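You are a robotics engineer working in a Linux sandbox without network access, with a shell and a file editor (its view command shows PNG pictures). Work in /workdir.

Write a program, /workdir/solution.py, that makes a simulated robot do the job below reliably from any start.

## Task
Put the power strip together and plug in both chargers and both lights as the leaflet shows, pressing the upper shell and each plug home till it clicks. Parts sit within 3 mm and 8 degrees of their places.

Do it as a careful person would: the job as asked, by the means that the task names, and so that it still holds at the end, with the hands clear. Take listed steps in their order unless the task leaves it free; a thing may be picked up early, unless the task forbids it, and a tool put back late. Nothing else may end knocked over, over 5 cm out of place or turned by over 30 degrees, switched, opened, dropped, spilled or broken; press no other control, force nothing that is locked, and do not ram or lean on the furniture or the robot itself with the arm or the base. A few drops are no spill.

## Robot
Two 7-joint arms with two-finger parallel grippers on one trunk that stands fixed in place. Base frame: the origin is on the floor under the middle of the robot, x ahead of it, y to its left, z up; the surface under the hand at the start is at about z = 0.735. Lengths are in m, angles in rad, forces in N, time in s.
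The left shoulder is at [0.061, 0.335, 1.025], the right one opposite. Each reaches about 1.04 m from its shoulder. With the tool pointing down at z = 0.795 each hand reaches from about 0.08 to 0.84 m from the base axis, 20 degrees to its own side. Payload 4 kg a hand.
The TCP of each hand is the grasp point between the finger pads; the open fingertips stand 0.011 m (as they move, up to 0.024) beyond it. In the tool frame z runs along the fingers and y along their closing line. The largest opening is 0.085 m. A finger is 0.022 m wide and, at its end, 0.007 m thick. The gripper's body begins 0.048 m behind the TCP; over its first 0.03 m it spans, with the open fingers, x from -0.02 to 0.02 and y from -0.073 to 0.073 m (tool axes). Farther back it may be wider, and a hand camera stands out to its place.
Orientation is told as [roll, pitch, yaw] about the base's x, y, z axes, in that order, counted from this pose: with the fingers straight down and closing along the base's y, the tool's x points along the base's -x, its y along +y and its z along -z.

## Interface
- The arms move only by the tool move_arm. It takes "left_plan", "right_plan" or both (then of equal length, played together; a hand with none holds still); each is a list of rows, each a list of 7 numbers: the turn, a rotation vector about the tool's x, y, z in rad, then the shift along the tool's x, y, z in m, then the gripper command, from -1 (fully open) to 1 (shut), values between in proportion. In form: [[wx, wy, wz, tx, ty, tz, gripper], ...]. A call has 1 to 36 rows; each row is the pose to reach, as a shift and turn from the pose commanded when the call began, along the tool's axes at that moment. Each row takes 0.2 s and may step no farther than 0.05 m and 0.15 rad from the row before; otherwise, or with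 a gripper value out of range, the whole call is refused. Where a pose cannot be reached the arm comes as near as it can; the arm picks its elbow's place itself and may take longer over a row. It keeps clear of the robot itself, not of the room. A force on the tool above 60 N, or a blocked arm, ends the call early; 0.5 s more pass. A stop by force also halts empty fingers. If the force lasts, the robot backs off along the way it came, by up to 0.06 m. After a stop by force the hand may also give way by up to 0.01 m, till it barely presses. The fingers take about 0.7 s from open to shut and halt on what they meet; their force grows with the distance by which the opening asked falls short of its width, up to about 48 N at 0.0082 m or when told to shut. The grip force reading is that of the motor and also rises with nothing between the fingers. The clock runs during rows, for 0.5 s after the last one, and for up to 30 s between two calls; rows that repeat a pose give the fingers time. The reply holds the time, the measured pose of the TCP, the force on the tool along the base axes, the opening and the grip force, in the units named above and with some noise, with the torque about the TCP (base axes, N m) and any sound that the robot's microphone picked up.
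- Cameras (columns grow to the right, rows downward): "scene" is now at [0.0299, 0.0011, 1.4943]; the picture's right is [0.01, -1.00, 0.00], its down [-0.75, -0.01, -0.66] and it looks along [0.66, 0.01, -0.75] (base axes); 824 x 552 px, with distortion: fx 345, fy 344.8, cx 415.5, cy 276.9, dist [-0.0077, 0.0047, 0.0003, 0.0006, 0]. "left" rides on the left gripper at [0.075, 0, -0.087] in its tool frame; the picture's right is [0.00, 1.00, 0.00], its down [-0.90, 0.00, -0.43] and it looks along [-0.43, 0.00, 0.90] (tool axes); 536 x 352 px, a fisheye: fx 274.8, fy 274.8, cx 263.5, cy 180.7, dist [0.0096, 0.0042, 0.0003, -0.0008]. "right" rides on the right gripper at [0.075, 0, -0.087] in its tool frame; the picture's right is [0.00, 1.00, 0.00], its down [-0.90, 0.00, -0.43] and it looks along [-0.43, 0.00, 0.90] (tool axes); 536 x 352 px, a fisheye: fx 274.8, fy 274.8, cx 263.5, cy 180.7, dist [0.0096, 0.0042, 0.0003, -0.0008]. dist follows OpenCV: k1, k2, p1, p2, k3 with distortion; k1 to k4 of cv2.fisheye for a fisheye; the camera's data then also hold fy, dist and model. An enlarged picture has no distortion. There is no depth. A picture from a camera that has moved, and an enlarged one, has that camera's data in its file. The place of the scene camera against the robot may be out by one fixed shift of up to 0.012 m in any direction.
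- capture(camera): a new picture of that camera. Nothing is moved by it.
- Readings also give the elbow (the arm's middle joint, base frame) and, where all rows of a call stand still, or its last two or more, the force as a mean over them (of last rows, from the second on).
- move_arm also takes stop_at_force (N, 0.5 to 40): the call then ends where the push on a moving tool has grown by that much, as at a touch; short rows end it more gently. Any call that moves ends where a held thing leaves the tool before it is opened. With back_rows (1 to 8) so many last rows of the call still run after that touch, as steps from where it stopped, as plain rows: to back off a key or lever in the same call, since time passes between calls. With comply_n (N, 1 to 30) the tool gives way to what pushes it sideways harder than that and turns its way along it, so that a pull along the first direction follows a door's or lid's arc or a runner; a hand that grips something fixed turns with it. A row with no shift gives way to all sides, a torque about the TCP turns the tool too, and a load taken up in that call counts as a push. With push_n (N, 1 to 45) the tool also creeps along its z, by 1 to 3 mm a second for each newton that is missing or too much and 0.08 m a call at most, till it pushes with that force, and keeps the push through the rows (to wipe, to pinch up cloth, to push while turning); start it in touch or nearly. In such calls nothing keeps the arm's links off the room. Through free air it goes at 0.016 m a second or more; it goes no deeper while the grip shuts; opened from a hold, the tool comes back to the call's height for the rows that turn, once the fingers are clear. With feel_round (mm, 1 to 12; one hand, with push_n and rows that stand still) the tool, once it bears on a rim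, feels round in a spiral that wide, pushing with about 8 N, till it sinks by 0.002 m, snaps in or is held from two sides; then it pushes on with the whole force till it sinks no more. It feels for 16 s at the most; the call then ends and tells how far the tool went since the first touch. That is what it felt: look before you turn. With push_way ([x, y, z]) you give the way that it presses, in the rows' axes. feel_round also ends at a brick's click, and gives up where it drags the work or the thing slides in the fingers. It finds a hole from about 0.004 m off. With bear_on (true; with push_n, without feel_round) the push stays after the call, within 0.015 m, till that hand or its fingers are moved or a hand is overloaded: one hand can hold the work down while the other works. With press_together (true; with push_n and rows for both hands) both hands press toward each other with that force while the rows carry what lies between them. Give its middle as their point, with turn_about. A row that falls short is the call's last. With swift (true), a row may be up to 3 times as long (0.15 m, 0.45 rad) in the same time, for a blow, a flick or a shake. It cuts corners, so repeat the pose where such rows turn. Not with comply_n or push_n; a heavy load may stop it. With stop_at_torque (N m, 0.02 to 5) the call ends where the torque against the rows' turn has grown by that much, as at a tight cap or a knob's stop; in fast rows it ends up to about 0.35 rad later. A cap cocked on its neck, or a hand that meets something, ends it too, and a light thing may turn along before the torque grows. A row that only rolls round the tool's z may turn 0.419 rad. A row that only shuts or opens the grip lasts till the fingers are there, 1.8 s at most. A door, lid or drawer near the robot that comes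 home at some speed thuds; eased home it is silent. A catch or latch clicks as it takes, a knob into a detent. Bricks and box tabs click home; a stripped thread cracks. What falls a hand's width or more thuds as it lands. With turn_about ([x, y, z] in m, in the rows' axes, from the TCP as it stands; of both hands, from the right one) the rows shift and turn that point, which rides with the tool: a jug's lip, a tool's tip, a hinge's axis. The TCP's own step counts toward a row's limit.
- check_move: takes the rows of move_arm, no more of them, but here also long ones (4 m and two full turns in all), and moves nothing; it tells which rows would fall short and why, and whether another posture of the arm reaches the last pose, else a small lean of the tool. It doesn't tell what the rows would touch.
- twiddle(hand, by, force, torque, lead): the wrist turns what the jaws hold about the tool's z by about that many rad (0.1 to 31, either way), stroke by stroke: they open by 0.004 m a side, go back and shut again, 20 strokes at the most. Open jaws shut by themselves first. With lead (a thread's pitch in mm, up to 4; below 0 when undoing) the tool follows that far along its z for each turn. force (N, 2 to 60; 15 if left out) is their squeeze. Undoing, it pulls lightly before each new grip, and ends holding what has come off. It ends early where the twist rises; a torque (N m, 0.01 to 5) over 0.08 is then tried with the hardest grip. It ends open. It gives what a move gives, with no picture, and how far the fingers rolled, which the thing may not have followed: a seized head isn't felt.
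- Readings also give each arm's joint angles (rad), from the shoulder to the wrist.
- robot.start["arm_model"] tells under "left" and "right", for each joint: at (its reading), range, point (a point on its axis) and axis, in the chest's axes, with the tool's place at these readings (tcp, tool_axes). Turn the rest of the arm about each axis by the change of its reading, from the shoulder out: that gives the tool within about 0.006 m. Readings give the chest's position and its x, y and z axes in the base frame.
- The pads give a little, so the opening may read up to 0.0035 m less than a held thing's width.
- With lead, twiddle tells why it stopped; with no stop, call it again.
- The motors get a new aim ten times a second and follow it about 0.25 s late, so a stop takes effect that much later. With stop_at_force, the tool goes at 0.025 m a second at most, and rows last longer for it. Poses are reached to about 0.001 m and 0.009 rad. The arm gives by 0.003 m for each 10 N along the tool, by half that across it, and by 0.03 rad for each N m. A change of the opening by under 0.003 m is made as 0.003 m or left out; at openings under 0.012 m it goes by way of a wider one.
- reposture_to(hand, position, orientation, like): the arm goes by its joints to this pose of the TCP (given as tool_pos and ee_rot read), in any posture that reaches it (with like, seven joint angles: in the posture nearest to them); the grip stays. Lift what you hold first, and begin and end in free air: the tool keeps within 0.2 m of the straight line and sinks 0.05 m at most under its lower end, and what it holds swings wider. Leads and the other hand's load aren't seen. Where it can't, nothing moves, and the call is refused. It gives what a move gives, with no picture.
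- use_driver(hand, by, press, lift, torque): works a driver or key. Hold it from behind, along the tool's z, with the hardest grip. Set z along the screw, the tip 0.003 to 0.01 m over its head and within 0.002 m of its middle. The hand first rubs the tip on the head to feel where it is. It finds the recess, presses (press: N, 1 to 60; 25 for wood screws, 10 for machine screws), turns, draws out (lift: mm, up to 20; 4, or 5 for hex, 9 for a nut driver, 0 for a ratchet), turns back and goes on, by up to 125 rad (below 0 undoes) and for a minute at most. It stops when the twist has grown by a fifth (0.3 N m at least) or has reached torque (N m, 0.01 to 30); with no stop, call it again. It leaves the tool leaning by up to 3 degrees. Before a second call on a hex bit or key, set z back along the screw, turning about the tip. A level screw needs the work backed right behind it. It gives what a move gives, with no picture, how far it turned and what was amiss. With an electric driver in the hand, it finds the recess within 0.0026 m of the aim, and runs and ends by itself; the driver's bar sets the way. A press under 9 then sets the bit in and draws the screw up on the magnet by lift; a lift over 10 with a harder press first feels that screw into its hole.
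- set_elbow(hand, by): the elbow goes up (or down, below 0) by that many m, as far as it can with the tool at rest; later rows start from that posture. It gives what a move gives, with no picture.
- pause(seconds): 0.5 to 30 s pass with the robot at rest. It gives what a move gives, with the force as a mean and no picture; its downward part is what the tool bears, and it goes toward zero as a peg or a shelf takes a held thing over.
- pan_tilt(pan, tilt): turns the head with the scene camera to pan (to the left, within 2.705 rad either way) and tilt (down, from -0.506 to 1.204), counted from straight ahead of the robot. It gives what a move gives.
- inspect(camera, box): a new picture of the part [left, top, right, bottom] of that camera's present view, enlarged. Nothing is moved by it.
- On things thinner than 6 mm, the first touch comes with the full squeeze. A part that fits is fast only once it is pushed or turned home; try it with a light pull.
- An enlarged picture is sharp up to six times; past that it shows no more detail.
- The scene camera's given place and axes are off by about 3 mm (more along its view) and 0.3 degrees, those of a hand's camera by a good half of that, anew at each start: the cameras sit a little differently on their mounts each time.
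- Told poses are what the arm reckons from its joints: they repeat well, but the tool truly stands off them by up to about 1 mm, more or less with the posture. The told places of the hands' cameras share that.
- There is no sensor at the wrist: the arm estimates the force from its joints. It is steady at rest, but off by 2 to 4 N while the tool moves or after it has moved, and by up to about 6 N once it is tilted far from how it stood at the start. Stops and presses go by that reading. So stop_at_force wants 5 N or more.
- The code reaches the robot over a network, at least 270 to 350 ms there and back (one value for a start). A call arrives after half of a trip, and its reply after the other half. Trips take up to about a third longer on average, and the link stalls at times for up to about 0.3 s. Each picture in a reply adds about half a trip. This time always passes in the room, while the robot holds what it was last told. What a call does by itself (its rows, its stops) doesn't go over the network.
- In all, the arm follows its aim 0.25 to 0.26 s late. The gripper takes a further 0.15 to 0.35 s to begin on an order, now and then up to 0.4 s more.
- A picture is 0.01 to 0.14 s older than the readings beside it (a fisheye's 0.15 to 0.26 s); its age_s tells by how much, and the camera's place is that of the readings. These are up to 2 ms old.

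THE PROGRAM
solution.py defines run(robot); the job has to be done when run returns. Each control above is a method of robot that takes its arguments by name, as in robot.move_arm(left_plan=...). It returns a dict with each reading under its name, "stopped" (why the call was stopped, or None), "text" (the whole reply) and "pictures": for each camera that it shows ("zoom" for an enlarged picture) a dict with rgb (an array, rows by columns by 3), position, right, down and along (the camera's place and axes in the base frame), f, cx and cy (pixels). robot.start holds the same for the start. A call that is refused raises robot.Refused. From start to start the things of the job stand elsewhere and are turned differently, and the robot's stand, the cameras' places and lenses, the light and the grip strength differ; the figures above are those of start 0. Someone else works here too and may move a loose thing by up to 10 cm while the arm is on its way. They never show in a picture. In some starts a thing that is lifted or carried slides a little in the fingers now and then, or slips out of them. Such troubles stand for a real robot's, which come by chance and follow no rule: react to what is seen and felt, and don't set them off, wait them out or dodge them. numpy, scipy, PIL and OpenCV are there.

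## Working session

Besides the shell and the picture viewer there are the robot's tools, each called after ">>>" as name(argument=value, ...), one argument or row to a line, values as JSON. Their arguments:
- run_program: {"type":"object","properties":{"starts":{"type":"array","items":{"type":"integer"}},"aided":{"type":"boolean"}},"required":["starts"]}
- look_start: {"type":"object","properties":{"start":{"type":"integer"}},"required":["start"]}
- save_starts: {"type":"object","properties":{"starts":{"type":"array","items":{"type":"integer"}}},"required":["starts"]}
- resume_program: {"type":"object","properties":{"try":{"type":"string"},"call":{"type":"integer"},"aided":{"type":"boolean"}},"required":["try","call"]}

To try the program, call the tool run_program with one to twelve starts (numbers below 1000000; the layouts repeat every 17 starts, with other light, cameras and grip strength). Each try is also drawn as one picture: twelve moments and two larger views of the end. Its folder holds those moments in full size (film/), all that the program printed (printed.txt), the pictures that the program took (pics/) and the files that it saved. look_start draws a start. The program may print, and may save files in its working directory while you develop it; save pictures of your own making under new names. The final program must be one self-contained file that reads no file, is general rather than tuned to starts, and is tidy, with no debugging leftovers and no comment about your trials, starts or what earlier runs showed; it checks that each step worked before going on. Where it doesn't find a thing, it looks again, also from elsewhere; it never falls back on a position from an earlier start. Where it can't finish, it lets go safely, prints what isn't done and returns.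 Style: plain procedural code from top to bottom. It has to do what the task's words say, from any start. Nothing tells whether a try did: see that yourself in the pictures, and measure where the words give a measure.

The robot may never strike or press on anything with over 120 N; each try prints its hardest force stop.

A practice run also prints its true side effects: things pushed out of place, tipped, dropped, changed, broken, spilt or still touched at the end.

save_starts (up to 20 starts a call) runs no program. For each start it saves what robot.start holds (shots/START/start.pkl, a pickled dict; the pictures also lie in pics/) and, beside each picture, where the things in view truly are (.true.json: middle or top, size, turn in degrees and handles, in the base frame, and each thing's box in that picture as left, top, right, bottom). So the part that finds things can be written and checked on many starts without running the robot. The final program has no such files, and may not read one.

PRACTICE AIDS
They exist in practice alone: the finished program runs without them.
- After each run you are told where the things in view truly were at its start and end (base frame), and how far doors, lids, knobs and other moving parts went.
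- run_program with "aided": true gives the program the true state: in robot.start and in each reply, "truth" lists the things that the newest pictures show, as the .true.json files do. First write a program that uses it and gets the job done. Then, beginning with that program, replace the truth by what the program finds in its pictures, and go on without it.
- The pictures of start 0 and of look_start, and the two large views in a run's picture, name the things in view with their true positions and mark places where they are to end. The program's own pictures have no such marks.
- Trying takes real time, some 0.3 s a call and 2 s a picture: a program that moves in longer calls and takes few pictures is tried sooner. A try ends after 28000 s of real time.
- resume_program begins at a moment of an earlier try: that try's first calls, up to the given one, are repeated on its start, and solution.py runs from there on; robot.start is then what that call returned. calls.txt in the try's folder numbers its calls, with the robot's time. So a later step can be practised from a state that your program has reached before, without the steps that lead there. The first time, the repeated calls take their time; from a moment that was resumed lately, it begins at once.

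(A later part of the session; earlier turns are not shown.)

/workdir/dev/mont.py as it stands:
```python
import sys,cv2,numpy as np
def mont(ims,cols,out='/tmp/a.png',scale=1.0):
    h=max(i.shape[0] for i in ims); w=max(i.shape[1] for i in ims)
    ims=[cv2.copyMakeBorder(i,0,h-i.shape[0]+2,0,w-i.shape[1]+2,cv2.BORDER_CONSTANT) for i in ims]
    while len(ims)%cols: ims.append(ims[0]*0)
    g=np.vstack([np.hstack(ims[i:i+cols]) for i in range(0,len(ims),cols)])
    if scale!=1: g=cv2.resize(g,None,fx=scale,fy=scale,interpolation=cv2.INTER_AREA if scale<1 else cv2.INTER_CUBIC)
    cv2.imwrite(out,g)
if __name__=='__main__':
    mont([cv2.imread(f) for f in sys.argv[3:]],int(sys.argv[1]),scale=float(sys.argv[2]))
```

```bash
cd /workdir && cat src/c_fit.py src/d_arm.py
```

```text
# ---------------------------------------------------------------------------
# Colours and pictures.
# ---------------------------------------------------------------------------

# Each colour: a tolerance and a chain of points in the plane of log(red / green) and log(blue / green).
PALETTE = {
    "blue": (0.05, [(-0.32, 0.33), (-0.22, 0.28), (-0.15, 0.27)]),
    "grey": (0.05, [(-0.03, 0.18), (0.03, 0.08), (0.08, -0.02), (0.01, 0.0)]),
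    "wood": (0.05, [(0.21, -0.17), (0.14, -0.22), (0.26, -0.29), (0.33, -0.38)]),
    "teal": (0.10, [(-1.25, 0.1), (-0.85, 0.14), (-0.5, 0.08)]),
    "green": (0.09, [(-0.33, -0.2), (-0.6, -0.2), (-0.65, -0.45), (-0.3, -0.4)]),
    "pink": (0.06, [(0.27, 0.12), (0.5, 0.19), (0.58, 0.24), (0.55, 0.08)]),
    "purple": (0.10, [(0.3, 0.45), (0.4, 0.58), (0.45, 0.75)]),
    "red": (0.15, [(0.9, -0.03), (1.3, -0.08), (1.7, -0.1)]),
    "yellow": (0.07, [(0.15, -0.6), (0.2, -0.9), (0.22, -1.35)]),
    "orange": (0.06, [(0.3, -0.58), (0.48, -0.85), (0.56, -1.05), (0.63, -0.7), (0.48, -0.36)]),
    "steel": (0.3, [(-0.1, 0.2), (0.3, -0.3)]),
    "brass": (0.12, [(-0.15, -0.1), (-0.05, -0.45), (0.2, -0.65), (0.3, -1.1), (0.6, -0.8)]),
}
COLOURS = list(PALETTE)
BOARD_COLOUR = np.array([0.77, 1.0, 1.365])
EDGE_STRENGTH = 4.0
CHANCE_SCORE = np.array([0.08, 0.2, 0.12])


def colour_table():
    grid = np.stack(np.meshgrid(*[np.arange(-200, 200) / 100] * 2, indexing="ij"), -1)
    layers = []
    for tolerance, chain in PALETTE.values():
        least = np.inf
        for a, b in zip(np.array(chain[:-1]), np.array(chain[1:])):
            share = np.clip((grid - a) @ (b - a) / ((b - a) @ (b - a)), 0, 1)
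            least = np.minimum(least, np.linalg.norm(grid - a - share[..., None] * (b - a), axis=-1))
        layers.append(1 / (1 + (least / (1.4 * tolerance)) ** 4))
    return np.array(layers, np.float32)


COLOUR_TABLE = colour_table()


def chroma(rgb):
    logs = np.log(rgb + 8)
    return logs[..., ::2] - logs[..., 1:2]


def likeness(rgb, colour):
    """From 0 to 1, how well pixels match a colour (a name, or numbers into COLOURS)."""
    cell = np.clip(np.rint(chroma(rgb) * 100) + 200, 0, 399).astype(int)
    return COLOUR_TABLE[COLOURS.index(colour) if isinstance(colour, str) else colour, cell[..., 0], cell[..., 1]]


def make_view(picture, mount_error=np.eye(4), cast=(1, 1, 1)):
    """An enlarged picture, ready for fitting."""
    turn = Rotation.from_matrix(np.array([picture["right"], picture["down"], picture["along"]]).T).as_rotvec()
    told = frame(1000 * np.array(picture["position"]), turn)
    image = cv2.GaussianBlur(np.asarray(picture["rgb"], np.float32) / np.float32(cast), (0, 0), 0.9)
    return dict(image=image, told=told, pose=told @ mount_error, f=picture["f"], hand=[],
                centre=np.array([picture["cx"], picture["cy"]]))


def project(view, points):
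    """Pixels of points given in the camera's frame."""
    return points[..., :2] / np.maximum(points[..., 2:], 1.0) * view["f"] + view["centre"]


def in_picture(view, pixels, margin=4):
    return ((pixels >= margin) & (pixels < np.array(view["image"].shape[1::-1]) - 1 - margin)).all(-1)


# ---------------------------------------------------------------------------
# Fitting shapes to the edges in pictures.
# ---------------------------------------------------------------------------

def shape_lines(body, pose, view):
    """Rows of: start, end, a point on the material's side, colour, kind of edge and owning solid."""
    eye, rows = inv(pose)[:3, 3], []

    def add(starts, ends, inner, colour, kind, owner):
        rows.append(np.hstack([starts, ends, np.broadcast_to(inner, starts.shape),
                               np.tile((COLOURS.index(colour), kind, owner), (len(starts), 1))]))

    for index, solid in enumerate(body["solids"]):
        if not solid["colour"]:
            continue
        pixels = project(view, apply(pose, solid["skin"])).astype(np.float32)
        rim = solid["skin"][cv2.convexHull(pixels, returnPoints=False)[:, 0]]
        add(rim, np.roll(rim, 1, 0), solid["middle"], solid["colour"],
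            CREASE if solid["colour"] == "steel" else BORDER, index)
        if not solid["radius"] and not solid["round"]:
            facing = np.sign(eye - solid["middle"]) * (np.abs(eye - solid["middle"]) > 1.05 * solid["half"] + 4)
            for axis in np.eye(3):
                if np.count_nonzero(facing * (1 - axis)) == 2:
                    ends = solid["middle"] + solid["half"] * (facing * (1 - axis) + [[-1], [1]] * axis)
                    add(ends[:1], ends[1:], solid["middle"], solid["colour"], CREASE, index)
    for points, colour in body["holes"]:
        add(points, np.roll(points, 1, 0), 1.2 * points - 0.2 * points.mean(0), colour, HOLE, -1)
    return np.vstack(rows)


def outline(body, pose, view, covers=(), spacing=5):
    """Points along the shape's visible edges, with their pixels, outward normals, colours and kinds.

    The pose of the shape, and of the things that may cover it, is given in the camera's frame.
    """
    lines = shape_lines(body, pose, view)
    ends = project(view, apply(pose, lines[:, :6].reshape(-1, 2, 3)))
    lengths = np.clip(np.linalg.norm(ends[:, 1] - ends[:, 0], axis=1), 1e-6, 3000)
    run = np.cumsum(lengths)
    marks = np.arange(spacing / 2, run[-1], spacing)
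    which = np.searchsorted(run, marks)
    lines, share = lines[which], (run[which] - marks) / lengths[which]
    points = lines[:, :3] + share[:, None] * (lines[:, 3:6] - lines[:, :3])
    seen = apply(pose, points)
    pixels = project(view, seen)
    normals = unit(ends[which, 1] - ends[which, 0])[:, ::-1] * (1, -1)
    normals *= np.sign(((pixels - project(view, apply(pose, lines[:, 6:9]))) * normals).sum(1))[:, None]
    colours, kinds, owners = lines[:, 9:].T.astype(int)
    keep = (seen[:, 2] > 20) & in_picture(view, pixels) & ~hidden_by(body, pose, np.zeros(3), seen, owners)
    for cover, cover_pose, grow in covers:
        keep &= ~hidden_by(cover, cover_pose, np.zeros(3), seen, grow=grow)
    for index, solid in enumerate(body["solids"]):
        if solid["colour"]:
            alike = (kinds == BORDER) & (owners != index) & (colours == COLOURS.index(solid["colour"]))
            if alike.any():
                kinds[alike & hidden_by(dict(solids=[solid]), pose, np.zeros(3), 3 * seen)] = CREASE
    scale = view["f"] / np.median(seen[keep, 2]) if keep.any() else 1.0
    return dict(points=points[keep], pixels=pixels[keep], normals=normals[keep], colours=colours[keep],
                kinds=kinds[keep], scale=scale, view=view)


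def edges_near(marks, reach):
    """Offsets along the normals, and scores, of the likeliest edges within so many pixels of an outline."""
    steps = np.arange(-reach - 4, reach + 5, dtype=np.float32)
    normals, profile = marks["normals"], 0
    for aside in (-2, 0, 2):
        grid = (marks["pixels"] + aside * normals[:, ::-1] * (1, -1))[:, None] + steps[:, None] * normals[:, None]
        profile = profile + cv2.remap(marks["view"]["image"], grid.astype(np.float32), None, cv2.INTER_LINEAR,
                                      borderMode=cv2.BORDER_REPLICATE) / 3
    level = 16 * np.sqrt(profile + 8)
    slope = np.linalg.norm(level[:, 4:-2] - level[:, 2:-4], axis=2)
    before, here, after = slope[:, :-2], slope[:, 1:-1], slope[:, 2:]
    offsets = steps[4:-4] + 0.5 * (before - after) / np.minimum(before - 2 * here + after, -1e-6)
    scores = np.where((here >= before) & (here > after) & (here > EDGE_STRENGTH), here / (here + 3 * EDGE_STRENGTH), 0)
    alike = likeness(profile, marks["colours"][:, None])
    inside, outside = np.maximum(alike[:, :-8], alike[:, 2:-6]), np.minimum(alike[:, 8:], alike[:, 6:-2])
    darker = level[:, 1:-7].sum(2) > level[:, 7:-1].sum(2)
    kinds = marks["kinds"][:, None]
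    scores = scores * (0.1 + 0.9 * inside) * np.select(
        [kinds == BORDER, kinds == CREASE], [1 - 0.6 * outside, 0.15 + 0.6 * outside], 0.2 + 0.8 * darker)
    best = np.argsort(-scores, axis=1)[:, :4]
    scores = np.take_along_axis(scores, best, 1)
    return np.where(scores > 0, np.take_along_axis(offsets, best, 1), 1e3), scores


def fit_edges(body, views, place, spread, covers=None, reaches=(4, 1.5, 0.8), spacing=5):
    """Finds the numbers x for which the shape, at place(x, view) in the camera's frame, lies on the edges.

    spread tells how far each number may be from zero beforehand. Returns x, the mean edge score along
    the visible outline, and the length of outline that the pictures bear out less the length they belie.
    """
    spread = np.array(spread, float)
    x, weight, kinds, scales = np.zeros(len(spread)), None, None, None
    for reach in reaches:
        slopes, offsets, scores, scales, kinds = [], [], [], [], []
        for view in views:
            marks = outline(body, place(x, view), view, covers(view) if covers else (), spacing)
            if len(marks["points"]) < 5:
                continue
            shifted = [project(view, apply(place(x + 1e-3 * step, view), marks["points"])) for step in np.eye(len(x))]
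            slopes.append((((np.array(shifted) - marks["pixels"]) * marks["normals"]).sum(2) / 1e-3).T)
            found = edges_near(marks, int(max(3, reach * marks["scale"])))
            offsets.append(found[0])
            scores.append(found[1])
            scales.append(np.full((len(found[0]), 1), marks["scale"]))
            kinds.append(marks["kinds"][:, None])
        if not slopes:
            return x, 0.0, 0.0
        slopes, offsets, scores, scales, kinds = map(np.vstack, (slopes, offsets, scores, scales, kinds))
        step = search_step(slopes / scales, offsets / scales, scores, spread, x, reach) if reach > 1.9 else 0 * x
        for width in (0.25, 0.2, 0.15, 0.15):
            misses = offsets - (slopes @ step)[:, None]
            weights = scores * np.exp(-0.5 * (misses / np.maximum(width * min(reach, 3) * scales, 1.0)) ** 2)
            choice = weights.argmax(1)[:, None]
            offset, weight = np.take_along_axis(offsets, choice, 1), np.take_along_axis(weights, choice, 1)
            trust = weight / (1.5 + 0.2 * scales) ** 2
            normal = slopes.T @ (slopes * trust) + np.diag(spread ** -2)
            step = np.linalg.solve(normal, (slopes.T @ (trust * offset))[:, 0] - x / spread ** 2)
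        x = x + step
    return x, weight.mean(), ((weight - CHANCE_SCORE[kinds]) * spacing / scales).sum()


def search_step(slopes, offsets, scores, spread, x, reach):
    """A random search for the step that brings most of the outline near good edges."""
    dice = np.random.default_rng(0)
    some = dice.permutation(len(slopes))[:250]
    slopes, offsets, scores = slopes[some], offsets[some], scores[some]
    scatter = np.linalg.inv(slopes.T @ slopes / len(slopes) / (0.35 * reach) ** 2 + np.diag(spread ** -2))
    root, kept = np.linalg.cholesky(scatter), np.zeros((1, len(x)))
    for count, size, width in ((600, 1.0, 0.2), (300, 0.4, 0.15), (300, 0.2, 0.1)):
        steps = kept[dice.integers(len(kept), size=count)] + size * dice.normal(size=(count, len(x))) @ root.T
        steps = np.vstack([kept, steps])
        misses = (offsets - (steps @ slopes.T)[..., None]) / (width * reach)
        worth = (scores / (1 + misses ** 2)).max(2).mean(1) - 0.002 * (((x + steps) / spread) ** 2).sum(1)
        kept = steps[np.argsort(-worth)[:10]]
    return kept[0]


# ---------------------------------------------------------------------------
# Moving the arms and taking pictures.
# ---------------------------------------------------------------------------

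HANDS = ("left", "right")
SIDE = {"left": 1, "right": -1}
FINGERS_DOWN = frame(turn=(0, np.pi, 0))
FULL_OPENING = 85.0
WRIST_LENGTH = 309.5
ARM_REACH = 731.0


class Trouble(Exception):
    """A step that didn't work as meant."""


def note_readings(world, reply):
    for hand in HANDS:
        arm = world[hand]
        if hand + "_tool_pos" in reply:
            turn = Rotation.from_euler("xyz", reply[hand + "_ee_rot"]).as_rotvec()
            arm["pose"] = frame(1000 * np.array(reply[hand + "_tool_pos"]), turn) @ FINGERS_DOWN
            arm["force"] = np.array(reply[hand + "_wrist_force"])
            arm["width"] = 1000 * reply[hand + "_grip_width"]
    world["clicks"] += sum(len(re.findall("click|snap", line)) for line in reply["text"].lower().splitlines())


def tool_pose(position, yaw, lean=(0, 0, 0)):
    """Fingers down, turned by yaw about the vertical, then leant by a level rotation vector."""
    return frame(position, lean) @ frame(turn=(0, 0, yaw)) @ FINGERS_DOWN


def wrist_turn(world, hand, pose):
    """How far the wrist is wound from its stop (0 to a full turn), and the distance from shoulder to wrist."""
    forearm = apply(pose, (0, 0, -WRIST_LENGTH)) - world[hand]["shoulder"]
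    local = pose[:3, :3].T @ forearm
    return (SIDE[hand] * np.arctan2(-local[1], -local[0]) + 0.5) % (2 * np.pi) - 0.5, np.linalg.norm(forearm)


def pose_numbers(world, hand, pose):
    """Position, yaw and lean of a tool pose, with the yaw counted the way the wrist can wind."""
    axis = np.cross(-EZ, pose[:3, 2])
    lean = unit(axis) * np.arctan2(np.linalg.norm(axis), -pose[2, 2])
    upright = frame(turn=-lean) @ pose
    yaw = np.arctan2(-upright[1, 0], -upright[0, 0])
    wound = SIDE[hand] * wrist_turn(world, hand, pose)[0]
    return np.r_[pose[:3, 3], wound + wrap(yaw - wound), lean]


def poses_between(world, hand, start, end, step):
    a, b = pose_numbers(world, hand, start), pose_numbers(world, hand, end)
    turn = np.abs(b - a)[3] + np.linalg.norm((b - a)[4:])
    count = max(1, int(np.ceil(max(np.linalg.norm((b - a)[:3]) / step, turn / min(0.14, step / 200)))))
    return [tool_pose(n[:3], n[3], n[4:]) for n in np.linspace(a, b, count + 1)[1:]]


def rows_for(start, poses, opening):
    steps = [inv(start) @ pose for pose in poses]
    grip = float(np.clip(1 - 2 * opening / FULL_OPENING, -1, 1))
    return [[*map(float, turn_of(step)), *map(float, step[:3, 3] / 1000), grip] for step in steps]


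def follow(world, hand, poses, opening=None, **options):
    """Takes the tool through the poses, one row each. Returns why it stopped, if it did.

    Rows count from the commanded pose, which the robot doesn't tell; it is tracked here as the aim.
    """
    arm = world[hand]
    arm["opening"] = arm["opening"] if opening is None else opening
    for first in range(0, len(poses), 36):
        part = poses[first:first + 36]
        reply = world["robot"].move_arm(**{hand + "_plan": rows_for(arm["aim"], part, arm["opening"])}, **options)
        note_readings(world, reply)
        gap, twist = off_by(arm["pose"], part[-1])
        if reply["stopped"] or options.get("push_n"):
            arm["aim"] = arm["pose"]
        elif np.linalg.norm(arm["force"]) > 7:
            arm["aim"] = part[-1]
        else:
            share = 1.0 if gap > 2.5 or twist > 0.025 else 0.25
            miss = inv(part[-1]) @ arm["pose"]
            arm["aim"] = part[-1] @ frame(share * miss[:3, 3], share * turn_of(miss))
        if reply["stopped"]:
            return reply["stopped"]
    return None


def move(world, hand, *goals, step=45.0, opening=None, settle=0, **options):
    poses = [world[hand]["aim"]]
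    for goal in goals:
        poses += poses_between(world, hand, poses[-1], goal, step)
    return follow(world, hand, poses[1:] + poses[-1:] * settle, opening, **options)


def off_by(pose, goal):
    return np.linalg.norm(pose[:3, 3] - goal[:3, 3]), np.linalg.norm(turn_of(inv(pose) @ goal))


def enlarge(world, camera, points, margin=0.0):
    """An enlarged picture of the part of a camera's view that holds the points."""
    lens = world[camera]["lens"]
    told = world[camera]["pose"] @ world[camera]["mount"]
    seen = apply(inv(told), points)
    seen = (seen[:, None] + margin * SIGNS[::2, [0, 1]] @ np.eye(3)[:2]).reshape(-1, 3)
    outward = np.hypot(seen[:, 0], seen[:, 1]) + 1e-9
    angle = np.arctan2(outward, seen[:, 2])
    radius = angle if lens["model"] == "fisheye" else np.tan(np.minimum(angle, 1.4))
    pixels = lens["f"] * seen[:, :2] * (radius / outward)[:, None] + (lens["cx"], lens["cy"])
    size = np.array(lens["rgb"].shape[1::-1])
    low = np.clip(pixels.min(0), 0, size - 40)
    high = np.clip(pixels.max(0), low + 40, size)
    reply = world["robot"].inspect(camera=camera, box=[int(n) for n in (*low, *high)])
    return make_view(reply["pictures"]["zoom"], world[camera]["mount_error"], world[camera]["cast"])


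def told_pose(picture):
    turn = Rotation.from_matrix(np.array([picture["right"], picture["down"], picture["along"]]).T).as_rotvec()
    return frame(1000 * np.array(picture["position"]), turn)


def new_world(robot):
    start = robot.start
    world = dict(robot=robot, clicks=0)
    for camera in (*HANDS, "scene"):
        world[camera] = dict(lens=start["pictures"][camera], pose=np.eye(4), mount_error=np.eye(4), cast=np.ones(3))
    note_readings(world, start)
    for camera in (*HANDS, "scene"):
        world[camera]["mount"] = inv(world[camera]["pose"]) @ told_pose(start["pictures"][camera])
    for hand in HANDS:
        shoulder = np.array(start["chest position"]) + start["arm_model"][hand]["point"][1] @ np.array(start["chest axes"])
        world[hand].update(shoulder=1000 * shoulder, opening=FULL_OPENING, aim=world[hand]["pose"], load=None)
    return world
```

```bash
cd /workdir && cat src/e_find.py
```

```text
# ---------------------------------------------------------------------------
# Finding things. A thing is a dict with its kind, its pose (None while unknown) and its goal.
# ---------------------------------------------------------------------------

RESTS = [frame(turn=turn) for turn in ((0, 0, 0), (0, QUARTER, 0), (QUARTER, 0, 0), (np.pi, 0, 0))]


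def body_of(thing):
    return KINDS[thing["kind"]]["body"]


def centre_of(thing):
    return apply(thing["pose"], body_of(thing)["middle"])


def scenery(world, *without):
    """Shapes and poses of all that is known to stand on the table."""
    return [(JIG, world["strip"]), (LEAFLET, world["leaflet"])] + [
        (body_of(thing), thing["pose"]) for thing in world["things"]
        if thing["pose"] is not None and not any(thing is other for other in without)]


def nudged(pose, x, about):
    """A pose after a small shift and a turn in hundredths of a radian."""
    return moved(pose, x[:3], np.array(x[3:6]) / 100, about)


def covers_in(view, others):
    back = inv(view["pose"])
    return [(body, back @ pose, 0.5) for body, pose in others + view["hand"]]


def near_things(others, body, pose, reach=60):
    skin = apply(pose, body["skin"][::max(1, len(body["skin"]) // 60)])
    return [(other, place) for other, place in others if distance_to(other, place, skin).min() < reach]


def fit_pose(body, pose, views, spread, others=(), reaches=(4, 1.5, 0.8), axes=np.eye(4)):
    """Lays a shape on its edges. spread holds the shifts and turns (0.01 rad) allowed, along the given axes."""
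    others = near_things(others, body, pose)
    local, middle = inv(axes) @ pose, apply(inv(axes) @ pose, body["middle"])
    x, score, support = fit_edges(body, views, lambda x, view: inv(view["pose"]) @ axes @ nudged(local, x, middle),
                                  spread, lambda view: covers_in(view, others), reaches)
    return axes @ nudged(local, x, middle), score, support


def paint(canvas, body, pose, view, corner=(0, 0), scale=1.0, value=None):
    """Draws a shape's solids from far to near, with their colours' numbers from 1 or with one value."""
    pose = inv(view["pose"]) @ pose
    solids = sorted(body["solids"], key=lambda solid: -np.linalg.norm(apply(pose, solid["middle"])))
    if value is None:
        patches = [(solid["skin"], COLOURS.index(solid["colour"]) + 1) for solid in solids if solid["colour"]]
        patches += [(line, 0) for line, _ in body["holes"] if inv(pose)[2, 3] > line[0, 2]]
    else:
        patches = [(solid["skin"], value) for solid in solids]
    for points, number in patches:
        seen = apply(pose, points)
        if seen[:, 2].max() > 20:
            pixels = np.clip(((project(view, seen) - corner + 0.5) * scale - 0.5) * 8, -3e5, 3e5)
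            cv2.fillConvexPoly(canvas, cv2.convexHull(pixels.astype(np.int32)), number, shift=3)
    return canvas


def evidence(view, body, others, scale):
    """For each colour of a shape, a reduced picture of how much each pixel speaks for it (-0.5 to 0.5)."""
    image = cv2.resize(view["image"], None, fx=scale, fy=scale, interpolation=cv2.INTER_AREA)
    taken = np.zeros(image.shape[:2], np.uint8)
    for value, shapes in ((2, others), (3, view["hand"])):
        for other, pose in shapes:
            paint(taken, other, pose, view, scale=scale, value=1 if other is JIG else value)
    layers = {}
    for colour in {solid["colour"] for solid in body["solids"]} - {None, "steel"}:
        layer = likeness(image, colour) - 0.5
        explained = taken >= (1 if colour in ("grey", "brass") else 2)
        layers[COLOURS.index(colour) + 1] = np.select(
            [taken == 3, explained], [0, np.minimum(layer, -0.1) / 2], layer).astype(np.float32)
    return layers


def colour_match(body, pose, view, others):
    """How well the visible pixels of a shape have its colours, from -1 to 1."""
    scale = 0.35
    image = cv2.resize(view["image"], None, fx=scale, fy=scale, interpolation=cv2.INTER_AREA)
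    numbers = paint(np.zeros(image.shape[:2], np.uint8), body, pose, view, scale=scale)
    inside = in_picture(view, project(view, apply(inv(view["pose"]) @ pose, body["skin"])), -8).mean()
    whole = np.count_nonzero(numbers) * (1.0 if inside > 0.9 else 3.0)
    eye = view["pose"][:3, 3]
    for other, place in view["hand"] + [(other, place) for other, place in others if other is not JIG
                                        and np.linalg.norm(place[:3, 3] - eye) < np.linalg.norm(pose[:3, 3] - eye)]:
        paint(numbers, other, place, view, scale=scale, value=0)
    shown = numbers > 0
    return (2 * likeness(image[shown], numbers[shown] - 1) - 1).sum() / max(shown.sum(), 0.4 * whole, 20)


def on_level(view, pixels, height):
    """Where the rays through pixels meet a level plane."""
    rays = np.c_[(np.atleast_2d(pixels) - view["centre"]) / view["f"], np.ones(len(np.atleast_2d(pixels)))]
    rays, eye = rays @ view["pose"][:3, :3].T, view["pose"][:3, 3]
    return eye + rays * (height - eye[2]) / np.minimum(rays[:, 2:], -1e-3)


def support_height(world, point):
    """The height of the table, the board or the strip as far as it is built, under a point."""
    x, y, _ = apply(inv(world["strip"]), point)
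    if abs(x) < 135 and abs(y) < 27:
        closed = any(thing["done"] and thing["kind"] == "upper shell" for thing in world["things"])
        return world["strip"][2, 3] + (STRIP_TOP if closed else 12.0)
    on_board = distance_to(BOARD, np.eye(4), (x, y, -1)) < 0
    return world["strip"][2, 3] - (0.0 if on_board else BOARD_THICKNESS)


def guesses(world, kind, view, others, near, radius):
    """Likely resting poses of a kind of part in a picture, from its colours alone; the best first."""
    body, middle = KINDS[kind]["body"], KINDS[kind]["body"]["middle"]
    size = np.linalg.norm(body["skin"] - middle, axis=1).max()
    per_mm = view["f"] / np.linalg.norm(near - view["pose"][:3, 3])
    scale = min(1.0, (0.9 if size < 100 else 0.5) / per_mm)
    layers = evidence(view, body, others, scale)
    mask = (layers[COLOURS.index(KINDS[kind]["colour"]) + 1] > 0).astype(np.uint8)
    spots = on_level(view, (np.c_[columns, rows] + 0.5) / scale - 0.5, near[2])
    mask[rows, columns] = np.linalg.norm(spots - near, axis=1) < radius + size
    _, _, boxes, centres = cv2.connectedComponentsWithStats(cv2.morphologyEx(mask, cv2.MORPH_OPEN, np.ones((3, 3))))
    pad = int(2.6 * size * per_mm * scale)
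    layers = {number: np.pad(layer, pad, constant_values=-0.1) for number, layer in layers.items()}
    found = []
    for blob in 1 + np.argsort(-boxes[1:, 4])[:5]:
        if boxes[blob, 4] < max(0.25 * boxes[1:, 4].max(), 30 * (per_mm * scale) ** 2):
            break
        pixel = (centres[blob] + 0.5) / scale - 0.5
        left, top, width, height = boxes[blob, :4] + (pad, pad, 0, 0)
        for number, rest in enumerate(RESTS):
            rise = np.ptp(apply(rest, body["skin"])[:, 2]) / 2
            if rise > 35:
                continue
            level = world["strip"][2, 3]
            for _ in range(2):
                level = support_height(world, on_level(view, pixel, level + rise)[0])
            span = np.pi if body["even"] and number in (0, 3) else 2 * np.pi
            for yaw in np.arange(0, span, span / np.ceil(span * size / 6)):
                pose = frame(on_level(view, pixel, level + rise)[0], (0, 0, yaw)) @ rest @ frame(-middle)
                pixels = project(view, apply(inv(view["pose"]) @ pose, body["skin"]))
                corner = pixels.min(0) - 2 / scale
                columns, rows = np.minimum(np.ptp(pixels, axis=0) * scale + 5, pad).astype(int)
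                stamp = paint(np.zeros((rows, columns), np.uint8), body, pose, view, corner, scale)
                x, y = left - columns * 3 // 4, top - rows * 3 // 4
                window = np.s_[y:top + height + rows * 3 // 4 + 1, x:left + width + columns * 3 // 4 + 1]
                votes = sum(cv2.matchTemplate(layer[window], (stamp == colour).astype(np.float32), cv2.TM_CCORR)
                            for colour, layer in layers.items())
                _, best, _, place = cv2.minMaxLoc(votes)
                shift = (np.array(place) + (x - pad, y - pad)) / scale - corner
                pose[:3, 3] += np.diff(on_level(view, [pixel, pixel + shift], level + rise), axis=0)[0]
                found.append((best, pose))
    return [pose for best, pose in sorted(found, key=lambda item: -item[0]) if best > 0]


def alike(body, a, b, gap=10.0, twist=0.45):
    """Whether a shape looks nearly the same in two poses."""
    twists = [off_by(a @ frame(turn=(0, 0, yaw)), b)[1] for yaw in (0, np.pi * body["even"])]
    return np.linalg.norm(apply(a, body["middle"]) - apply(b, body["middle"])) < gap and min(twists) < twist


def judge(body, pose, view, others, spread, reaches=(4, 1.5, 0.8)):
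    """The fitted pose, its merit (about 1 if true, under 0.5 if false) and the weight of its evidence."""
    pose, edges, support = fit_pose(body, pose, [view], spread, others, reaches)
    colours = max(0.0, colour_match(body, pose, view, others))
    return pose, np.sqrt(2.2 * edges * colours), support * colours * (1 + 0.3 * pose[2, 2])


def search_view(world, thing, view, near, radius):
    """The best pose of a thing within a radius of a point, and its merit."""
    body, others = body_of(thing), scenery(world, thing)
    tried, results = [], [(None, 0.0, 0.0)]
    for guess in guesses(world, thing["kind"], view, others, near, radius):
        if not any(alike(body, guess, pose) for pose in tried):
            tried.append(guess)
            results.append(judge(body, guess, view, others, (4, 4, 4, 10, 10, 10), (5, 2, 1)))
            if len(tried) == 12:
                break
    return max(results, key=lambda result: result[2])


def board_pixels(view):
    mask = cv2.morphologyEx((likeness(view["image"], "blue") > 0.3).astype(np.uint8), cv2.MORPH_OPEN, np.ones((3, 3)))
    count, labels, boxes, _ = cv2.connectedComponentsWithStats(mask)
    if count < 2:
        raise Trouble("the blue work board isn't in view")
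    return np.nonzero(labels == 1 + boxes[1:, 4].argmax())


def colour_cast(view):
    """A camera's tint, from how the board looks in it."""
    colour = np.median(view["image"][board_pixels(view)], 0)
    return colour / colour[1] / BOARD_COLOUR


def find_board(view):
    """The strip's frame from a picture of the whole table, and its edge score."""
    rows, columns = board_pixels(view)
    level = TABLE_HEIGHT + BOARD_THICKNESS
    centre, sides, angle = cv2.minAreaRect(on_level(view, np.c_[columns, rows], level)[:, :2].astype(np.float32))
    yaw = np.radians(angle) + (QUARTER if sides[1] > sides[0] else 0)
    fits = [fit_pose(JIG, frame((*centre, level), (0, 0, yaw + turn)) @ frame(-BOARD["middle"] * (1, 1, 0)), [view],
                     (8, 8, 0.1, 0.1, 0.1, 2), reaches=(15, 6, 3, 2)) for turn in (0, np.pi)]
    return max(fits, key=lambda fit: fit[1])[:2]


def correct_camera(world, views, spread, reaches):
    """Fits the error of a camera's mount, and the strip's place, to pictures of the jig."""
    strip, others = world["strip"], scenery(world)[2:]

    def mount(x):
        return frame(x[:3], x[3:6] / 100)

    def place(x):
        return moved(strip, (x[6], x[7], 0), (0, 0, x[8] / 100))

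    x, score, _ = fit_edges(JIG, views, lambda x, view: inv(view["pose"] @ mount(x)) @ place(x), spread,
                            lambda view: covers_in(view, others), reaches)
    for view in views:
        view["pose"] = view["pose"] @ mount(x)
    return mount(x), place(x), score
```

```bash
cd /workdir && cat src/f_plan.py dev/debug.py dev/dv.py
```

```text
# ---------------------------------------------------------------------------
# Room for the hand: height maps of what stands on the table, one cell to the millimetre.
# ---------------------------------------------------------------------------

MAP_CORNER = np.array([200.0, -850.0])
MAP_SIZE = np.array([950, 1700])
# Grades of clearance, each as a distance aside and a distance above.
CLEARANCES = ((1, 0.7), (2, 1.5), (4, 2.5), (8, 3.5))


def height_map(world, *without):
    heights = np.full(MAP_SIZE, TABLE_HEIGHT, np.float32)
    for body, pose in [(BOARD, world["strip"])] + scenery(world, *without):
        back = inv(pose)
        ray = np.where(np.abs(back[:3, 2]) < 1e-9, 1e-9, back[:3, 2])
        for solid in body["solids"]:
            corners = apply(pose, solid["middle"] + SIGNS * solid["half"])[:, :2] - MAP_CORNER
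            low, high = np.clip([corners.min(0), corners.max(0) + 1], 0, MAP_SIZE).astype(int)
            cells = np.mgrid[low[0]:high[0], low[1]:high[1], 0:1][..., 0].transpose(1, 2, 0) + (*MAP_CORNER, 0)
            starts = apply(back, cells) - solid["middle"]
            a, b = (-solid["half"] - starts) / ray, (solid["half"] - starts) / ray
            enter, leave = np.minimum(a, b).max(-1), np.maximum(a, b).min(-1)
            window = heights[low[0]:high[0], low[1]:high[1]]
            window[:] = np.where(enter < leave, np.maximum(window, leave), window)
    return heights


def widened(heights, aside, above=0.0):
    return cv2.dilate(heights, cv2.getStructuringElement(cv2.MORPH_ELLIPSE, (2 * aside + 1,) * 2)) + above


def graded_maps(world, *without):
    heights = height_map(world, *without)
    return [widened(heights, *grade) for grade in CLEARANCES]


def headroom(heights, points):
    """The least height of points (along the last but one axis) over a map."""
    cells = np.clip(np.rint(points[..., :2] - MAP_CORNER).astype(int), 0, MAP_SIZE - 1)
    return (points[..., 2] - heights[cells[..., 0], cells[..., 1]]).min(-1)


@functools.lru_cache(None)
def hand_points(opening, spread):
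    fingers = surface_points(finger_solids(opening, spread), (2.8, 2.8, 5, 5, 7, 7, 9, 9))
    return np.vstack([fingers, HAND_BODY_POINTS])


def underside(points):
    """The lowest of the points over each patch of floor, leaving out those too high to meet anything."""
    points = points[np.argsort(points[:, 2])]
    points = points[(points[:, 2] < points[0, 2] + 85) | (np.abs(points[:, :2]).max(1) > 60)]
    return points[np.unique(np.rint(points[:, :2] / 2.5) @ (1, 1000), return_index=True)[1]]


def clearance_grades(maps, turn, positions, opening, spread):
    """For a turn of the tool and each of its positions, how many grades of clearance the hand keeps."""
    points, grades = underside(hand_points(opening, spread) @ turn.T), np.zeros(len(positions), int)
    for grade, heights in enumerate(maps):
        alive = np.nonzero(grades == grade)[0]
        grades[alive] += headroom(heights, positions[alive, None] + points) > 0
    return grades


# ---------------------------------------------------------------------------
# Choosing how to grip a part so that the same grip can also put it where it is to go.
# ---------------------------------------------------------------------------

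LOOK_RISE = 45.0
MOST_LEAN = np.radians(62)
UPPER_ARM, FOREARM = 420.8, 314.4
PICK_SPREADS = (7.0, 3.5)
GRADE_WORTH = np.array([-np.inf, -3.5, -1.5, -0.4, 0.0])


def strain(world, hand, turn, positions):
    """What it costs the arm to hold the tool at these positions or a little over them; infinite if it can't."""
    wrists = positions - WRIST_LENGTH * turn[:, 2] - world[hand]["shoulder"]
    span = np.maximum(np.linalg.norm(wrists, axis=1), np.linalg.norm(wrists + LOOK_RISE * EZ, axis=1))
    along = unit(wrists)
    at_wrist = np.arccos(np.clip((span ** 2 + FOREARM ** 2 - UPPER_ARM ** 2) / (2 * span * FOREARM), -1, 1))
    forearms = np.cos(at_wrist)[:, None] * along - np.sin(at_wrist)[:, None] * unit(EZ - along[:, 2:] * along)
    bend = np.arccos(np.clip(forearms @ turn[:, 2], -1, 1))
    wound = wrist_turn(world, hand, axes_frame(positions.mean(0), *turn.T))[0]
    lean = np.arccos(np.clip(-turn[2, 2], -1, 1))
    cost = (np.maximum(span - 700, 0) / 20) ** 2 + (lean / 0.8) ** 2 + 4 * np.maximum(0.45 - bend, 0)
    cost += 0.1 * abs(wound - 1.5) + 3 * max(0.4 - wound, wound - 5.0, 0)
    return np.where((span < ARM_REACH) & (bend < 1.95) & (0.05 < wound < 5.5), cost, np.inf)


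def grips_of(kind):
    """The turns of the tool, in a part's frame, with which its jaws lie flat on a pair of faces."""
    for number, face in enumerate(KINDS[kind]["faces"]):
        across, first, second = np.eye(3)[(face["axis"] + np.arange(3)) % 3]
        for angle, flip in itertools.product(np.radians(np.arange(0, 360, 5)), (1, -1)):
            along = np.cos(angle) * first + np.sin(angle) * second
            yield number, np.array([flip * np.cross(across, along), flip * across, along]).T


@functools.lru_cache(None)
def holds_of(kind, number, along):
    """Where the tool can stand on a part's faces with its fingers along a direction, and how well each holds."""
    body, face, along = KINDS[kind]["body"], KINDS[kind]["faces"][number], np.array(along)
    across = np.eye(3)[face["axis"]]
    aside, width = np.cross(across, along), (face["high"] - face["low"]) @ across
    sizes, middle = (face["high"] - face["low"]) * (1 - across), (face["high"] + face["low"]) / 2
    steps = [((np.arange(n) + 0.5) / n - 0.5) * size for n, size in zip(np.maximum(sizes // 1.2, 1), sizes)]
    patch = middle + np.array(list(itertools.product(*steps)))
    steps = [np.linspace(-0.6, 0.6, 13) * size if size < 100 else np.linspace(-48, 48, 9) for size in sizes]
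    tips = middle + np.unique(list(itertools.product(*steps)), axis=0)
    depth = (tips @ along)[:, None] - patch @ along
    touch = (np.abs((tips @ aside)[:, None] - patch @ aside) < 11) & (depth > 0) & (depth < 37)
    area = touch.mean(1) * np.prod(sizes + across)
    off = touch @ patch / np.maximum(touch.sum(1), 1)[:, None] - body["middle"]
    worth = 1.5 * np.log(np.clip(area, 1, 400) / 100) - np.linalg.norm(off * (1, 1, 0.3), axis=1) / 15
    positions = tips - fingertip(width) * along
    local = (surface_points(body["solids"], [3.5] * 9)[None] - positions[:, None]) @ np.array([aside, across, along]).T
    in_line = np.abs(local[..., 0]) < 13
    under_pad = in_line & (np.abs(local[..., 1]) > width / 2 + 0.5) & (local[..., 2] < fingertip(width) + 1.5)
    in_palm = (np.abs(local[..., 0]) < 22) & (local[..., 2] < -32)
    free = (area > 45) & ~(under_pad | in_palm).any(1)
    return positions[free], worth[free], width


def release_spread(width):
    """How far each finger opens to let go; the jaws can't stand at under 12 mm."""
    return max(3.0, (13 - width) / 2)


def plans_for(world, kind, pose, targets, maps, seated):
    """Ways to take a part at a pose and put it at one of the targets, the best first."""
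    plans = []
    drop = KINDS[kind].get("drop", 0.0) * seated
    for (number, grip), target in itertools.product(grips_of(kind), targets):
        turn, end_turn = pose[:3, :3] @ grip, target[:3, :3] @ grip
        if max(turn[2, 2], end_turn[2, 2]) > -np.cos(MOST_LEAN) or abs(turn[2, 1]) > 0.36 or abs(end_turn[2, 1]) > 0.1:
            continue
        holds, worth, width = holds_of(kind, number, tuple(grip[:, 2]))
        if not len(holds):
            continue
        starts, ends = apply(pose, holds), apply(raised(target, drop), holds)
        costs = {hand: strain(world, hand, turn, starts) + strain(world, hand, end_turn, ends) for hand in HANDS}
        if np.isinf(list(costs.values())).all():
            continue
        spreads = np.maximum(PICK_SPREADS, release_spread(width))
        picking = np.array([GRADE_WORTH[clearance_grades(maps, turn, starts, width, spread)] - 1.2 * index
                            for index, spread in enumerate(spreads)])
        placing = GRADE_WORTH[clearance_grades(maps, end_turn, ends, width, release_spread(width))]
        for hand in HANDS:
            total = worth + picking.max(0) + 0.6 * placing - costs[hand]
            best = total.argmax()
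            if np.isfinite(total[best]):
                grasp = axes_frame(holds[best], *grip.T)
                winding = [wrist_turn(world, hand, place @ grasp)[0] for place in (pose, target)]
                plans.append(dict(hand=hand, grasp=grasp, width=width, target=target, seated=seated,
                                  opening=width + 2 * spreads[picking[:, best].argmax()],
                                  worth=total[best] - 0.2 * np.ptp(winding)))
    return sorted(plans, key=lambda plan: -plan["worth"])


def goals_of(world, thing):
    goal = world["strip"] @ frame(thing["goal"])
    return [goal, goal @ frame(turn=(0, 0, np.pi))] if KINDS[thing["kind"]]["reversible"] else [goal]


def free_spots(world, thing, maps):
    """Places on the board with the most room around them, near the robot and the part rather than far."""
    level = world["strip"][2, 3]
    room = cv2.distanceTransform((np.abs(maps[0] - level - CLEARANCES[0][1]) < 0.5).astype(np.uint8), cv2.DIST_L2, 5)
    open_air = cv2.distanceTransform((maps[0] < level + 6).astype(np.uint8), cv2.DIST_L2, 5)
    cells = np.argwhere(room[::10, ::10] > 34) * 10
    spots = np.c_[cells + MAP_CORNER, np.full(len(cells), level)]
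    worth = np.minimum(open_air[tuple(cells.T)], 75) - 0.15 * spots[:, 0] - 0.05 * np.linalg.norm(
        spots - centre_of(thing), axis=1)
    chosen = []
    for spot in spots[np.argsort(-worth)]:
        if all(np.linalg.norm(spot - other) > 70 for other in chosen):
            chosen.append(spot)
    return chosen[:4]


def staging_plans(world, thing, maps):
    """Ways to move a part to a free spot from which it can be put in its place, the best first."""
    kind, body = thing["kind"], body_of(thing)
    sides = [rest for rest in RESTS + [frame(turn=(0, -QUARTER, 0)), frame(turn=(-QUARTER, 0, 0))]
             if steady(body, rest)]
    sides.sort(key=lambda rest: -rest[2, :3] @ thing["pose"][2, :3])
    for rest in sides[:5]:
        rise = np.ptp(apply(rest, body["skin"])[:, 2]) / 2
        for spot in free_spots(world, thing, maps):
            plans = []
            for yaw in np.arange(8) * np.pi / 4:
                stage = frame(spot + rise * EZ, (0, 0, yaw)) @ rest @ frame(-body["middle"])
                if headroom(maps[-1], apply(stage, surface_points(body["solids"], [5] * 9))) < -CLEARANCES[-1][1] - 1:
                    continue
                onward = plans_for(world, kind, stage, goals_of(world, thing), maps, True)
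                for plan in plans_for(world, kind, thing["pose"], [stage], maps, False)[:3] if onward else []:
                    plans.append(dict(plan, worth=plan["worth"] + onward[0]["worth"]))
            if plans:
                return sorted(plans, key=lambda plan: -plan["worth"])
    return []


def steady(body, rest):
    """Whether a shape can stand in an attitude: low enough, and on a base that isn't narrow."""
    points = apply(rest, body["skin"])
    base = points[points[:, 2] < points[:, 2].min() + 1.5]
    return np.ptp(base[:, :2], axis=0).min() > 0.3 * np.ptp(points[:, 2])

# ---- development only ----
import pickle as _pickle
np.set_printoptions(precision=2, suppress=True, linewidth=200)
_LOG = []
def dbg(*a):
    with open("log.txt", "a") as f: print(*a, file=f)
_follow, _enlarge = follow, enlarge
def follow(world, hand, poses, opening=None, **options):
    rb = world["robot"]
    r = _follow(world, hand, poses, opening, **options)
    a = world[hand]; L = rb.last
    dbg("  #%d t%.0f %s" % (rb.n, L["clock"], hand[0]), a["pose"][:3, 3].round(1), "err", (a["pose"][:3, 3] - poses[-1][:3, 3]).round(1), (1000 * turn_of(a["pose"] @ inv(poses[-1]))).round().astype(int), "F", a["force"], "w %.1f %.0fN" % (a["width"], L[hand + "_gripper_force"]), "J", np.round(L[hand + "_joint angles"], 1)[[2, 3, 4, 5, 6]], options or "", r or "", " | ".join(l for l in L["text"].splitlines() if not re.match("clock|left|right|chest|head", l)))
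    return r
def enlarge(world, camera, points, margin=0.0):
    v = _enlarge(world, camera, points, margin)
    L = world["robot"].last_any
    _LOG.append(dict(n=world["robot"].n, camera=camera, told=v["told"], tool=world[camera]["pose"].copy(), width=world[camera].get("width"), err=world[camera]["mount_error"], truth=L.get("truth"), cast=world[camera]["cast"], tag=world.get("tag")))
    _pickle.dump(_LOG, open("log.pkl", "wb"))
    dbg("  #%d pic %d %s f %.0f" % (world["robot"].n, len(_LOG) - 1, camera, v["f"]), world.get("tag", ""))
    return v
class _Spy:
    def __init__(self, robot):
        self.r = robot; self.start = robot.start; self.Refused = robot.Refused; self.n = 0; self.last = self.last_any = robot.start
    def __getattr__(self, name):
        def call(**k):
            self.n += 1
            r = getattr(self.r, name)(**k); self.last_any = r
            if "clock" in r: self.last = r
            return r
        return call
def truth(world, name):
    return [t for t in world["robot"].start["truth"] if t["name"] == name]
import os
os.environ['OMP_NUM_THREADS']='1'; os.environ['OPENBLAS_NUM_THREADS']='1'
import sys,json,glob
sys.path.insert(0,'/workdir/dev')
for _f in ('a_geom','b_models','c_fit','d_arm','e_find','f_plan'):
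    import os
    if os.path.exists(f'/workdir/src/{_f}.py'): exec(open(f'/workdir/src/{_f}.py').read())
from pic import load
from mont import mont
np.set_printoptions(precision=2,suppress=True,linewidth=170)
def V(run,n,err=np.eye(4)):
    return make_view(load(glob.glob(f'/workdir/runs/{run:03d}_*/pics/{n:03d}_zoom.png')[0]),err)
def draw(view,items,im=None,covers=(),s=1):
    if im is None: im=cv2.resize(view['image'][:,:,::-1].astype(np.uint8),None,fx=s,fy=s,interpolation=cv2.INTER_CUBIC)
    for body,pose in items:
        pc=inv(view['pose'])@pose
        m=outline(body,pc,view,covers,6/s)
        for u,k in zip(m['pixels'],m['kinds']):
            u=(u+0.5)*s-0.5
            cv2.circle(im,(int(round(u[0]*8)),int(round(u[1]*8))),7,[(0,255,255),(0,255,0),(0,0,255)][k],-1,cv2.LINE_AA,3)
    return im
def six(x): return frame(x[:3],np.array(x[3:6])/100)
def fit_dims(make,dims,dspread,views,place,spread,rounds=(2,1.2,0.8,0.6,0.5),verbose=True,covers=None):
    """fit dimension dict together with pose numbers"""
    from scipy.spatial import cKDTree
    names=list(dspread); n=len(spread)
    sp=np.r_[spread,[dspread[k] for k in names]]; x=np.zeros(len(sp))
    def body(x):
        d=dict(dims); d.update({k:dims[k]+x[n+i] for i,k in enumerate(names)}); return make(**d),d
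    def curves(b,x,v,spc):
        m=outline(b,place(x[:n],v),v,covers(v) if covers else (),spc); return m['pixels'],m['normals'],m
    for reach in rounds:
        b,d=body(x); Q=[]
        for v in views:
            px,nm,m=curves(b,x,v,4); sc=m['scale']; off,st=edges_near(m,int(max(3,reach*sc)))
            w=st*np.exp(-0.5*(off/(0.5*reach*sc))**2); c=w.argmax(1); i=np.arange(len(c))
            ok=w[i,c]>0.02; Q.append((px[ok],nm[ok],off[i,c][ok],w[i,c][ok],sc))
        def res(x):
            b,_=body(x); out=[]
            for v,(p0,n0,off,w,sc) in zip(views,Q):
                px,nm,_=curves(b,x,v,1.0)
                _,j=cKDTree(np.c_[px,8*nm]).query(np.c_[p0,8*n0])
                sg=np.sign((nm[j]*n0).sum(1))
                out.append(((p0+off[:,None]*n0-px[j])*nm[j]).sum(1)*sg/sc)
            return np.concatenate(out)
        r=res(x); J=np.stack([(res(x+0.05*e)-r)/0.05 for e in np.eye(len(x))],1)
        w=np.concatenate([q[3] for q in Q])*(np.abs(J).max(1)<6)/0.3**2
        H=J.T@(J*w[:,None])+np.diag(sp**-2.); x=x-np.linalg.solve(H,J.T@(w*r)+x/sp**2)
    b,d=body(x); sd=np.sqrt(np.diag(np.linalg.inv(H)))
    if verbose: print('rms',np.sqrt((w*r*r).sum()/w.sum()).round(3),'x',x[:n],' '.join(f'{k}={d[k]:.2f}({sd[n+i]:.2f})' for i,k in enumerate(names)))
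    return b,x[:n],d
import pickle
def LOG(run,start='*'):
    d=glob.glob(f'/workdir/runs/{run:03d}_start{start}')[0]; L=pickle.load(open(d+'/log.pkl','rb'))
    fs=sorted(glob.glob(d+'/pics/*_zoom.png'))
    if len(fs)!=len(L): print('pics',len(fs),'log',len(L))
    for e,f in zip(L,fs): e['path']=f
    return L
def LV(e,err=None):
    v=make_view(load(e['path']),e['err'] if err is None else err,e['cast']); v['tool']=e['tool']; v['width']=e['width']; return v

def SV(start): return LOG(7 if start<9 else 8,start)
```

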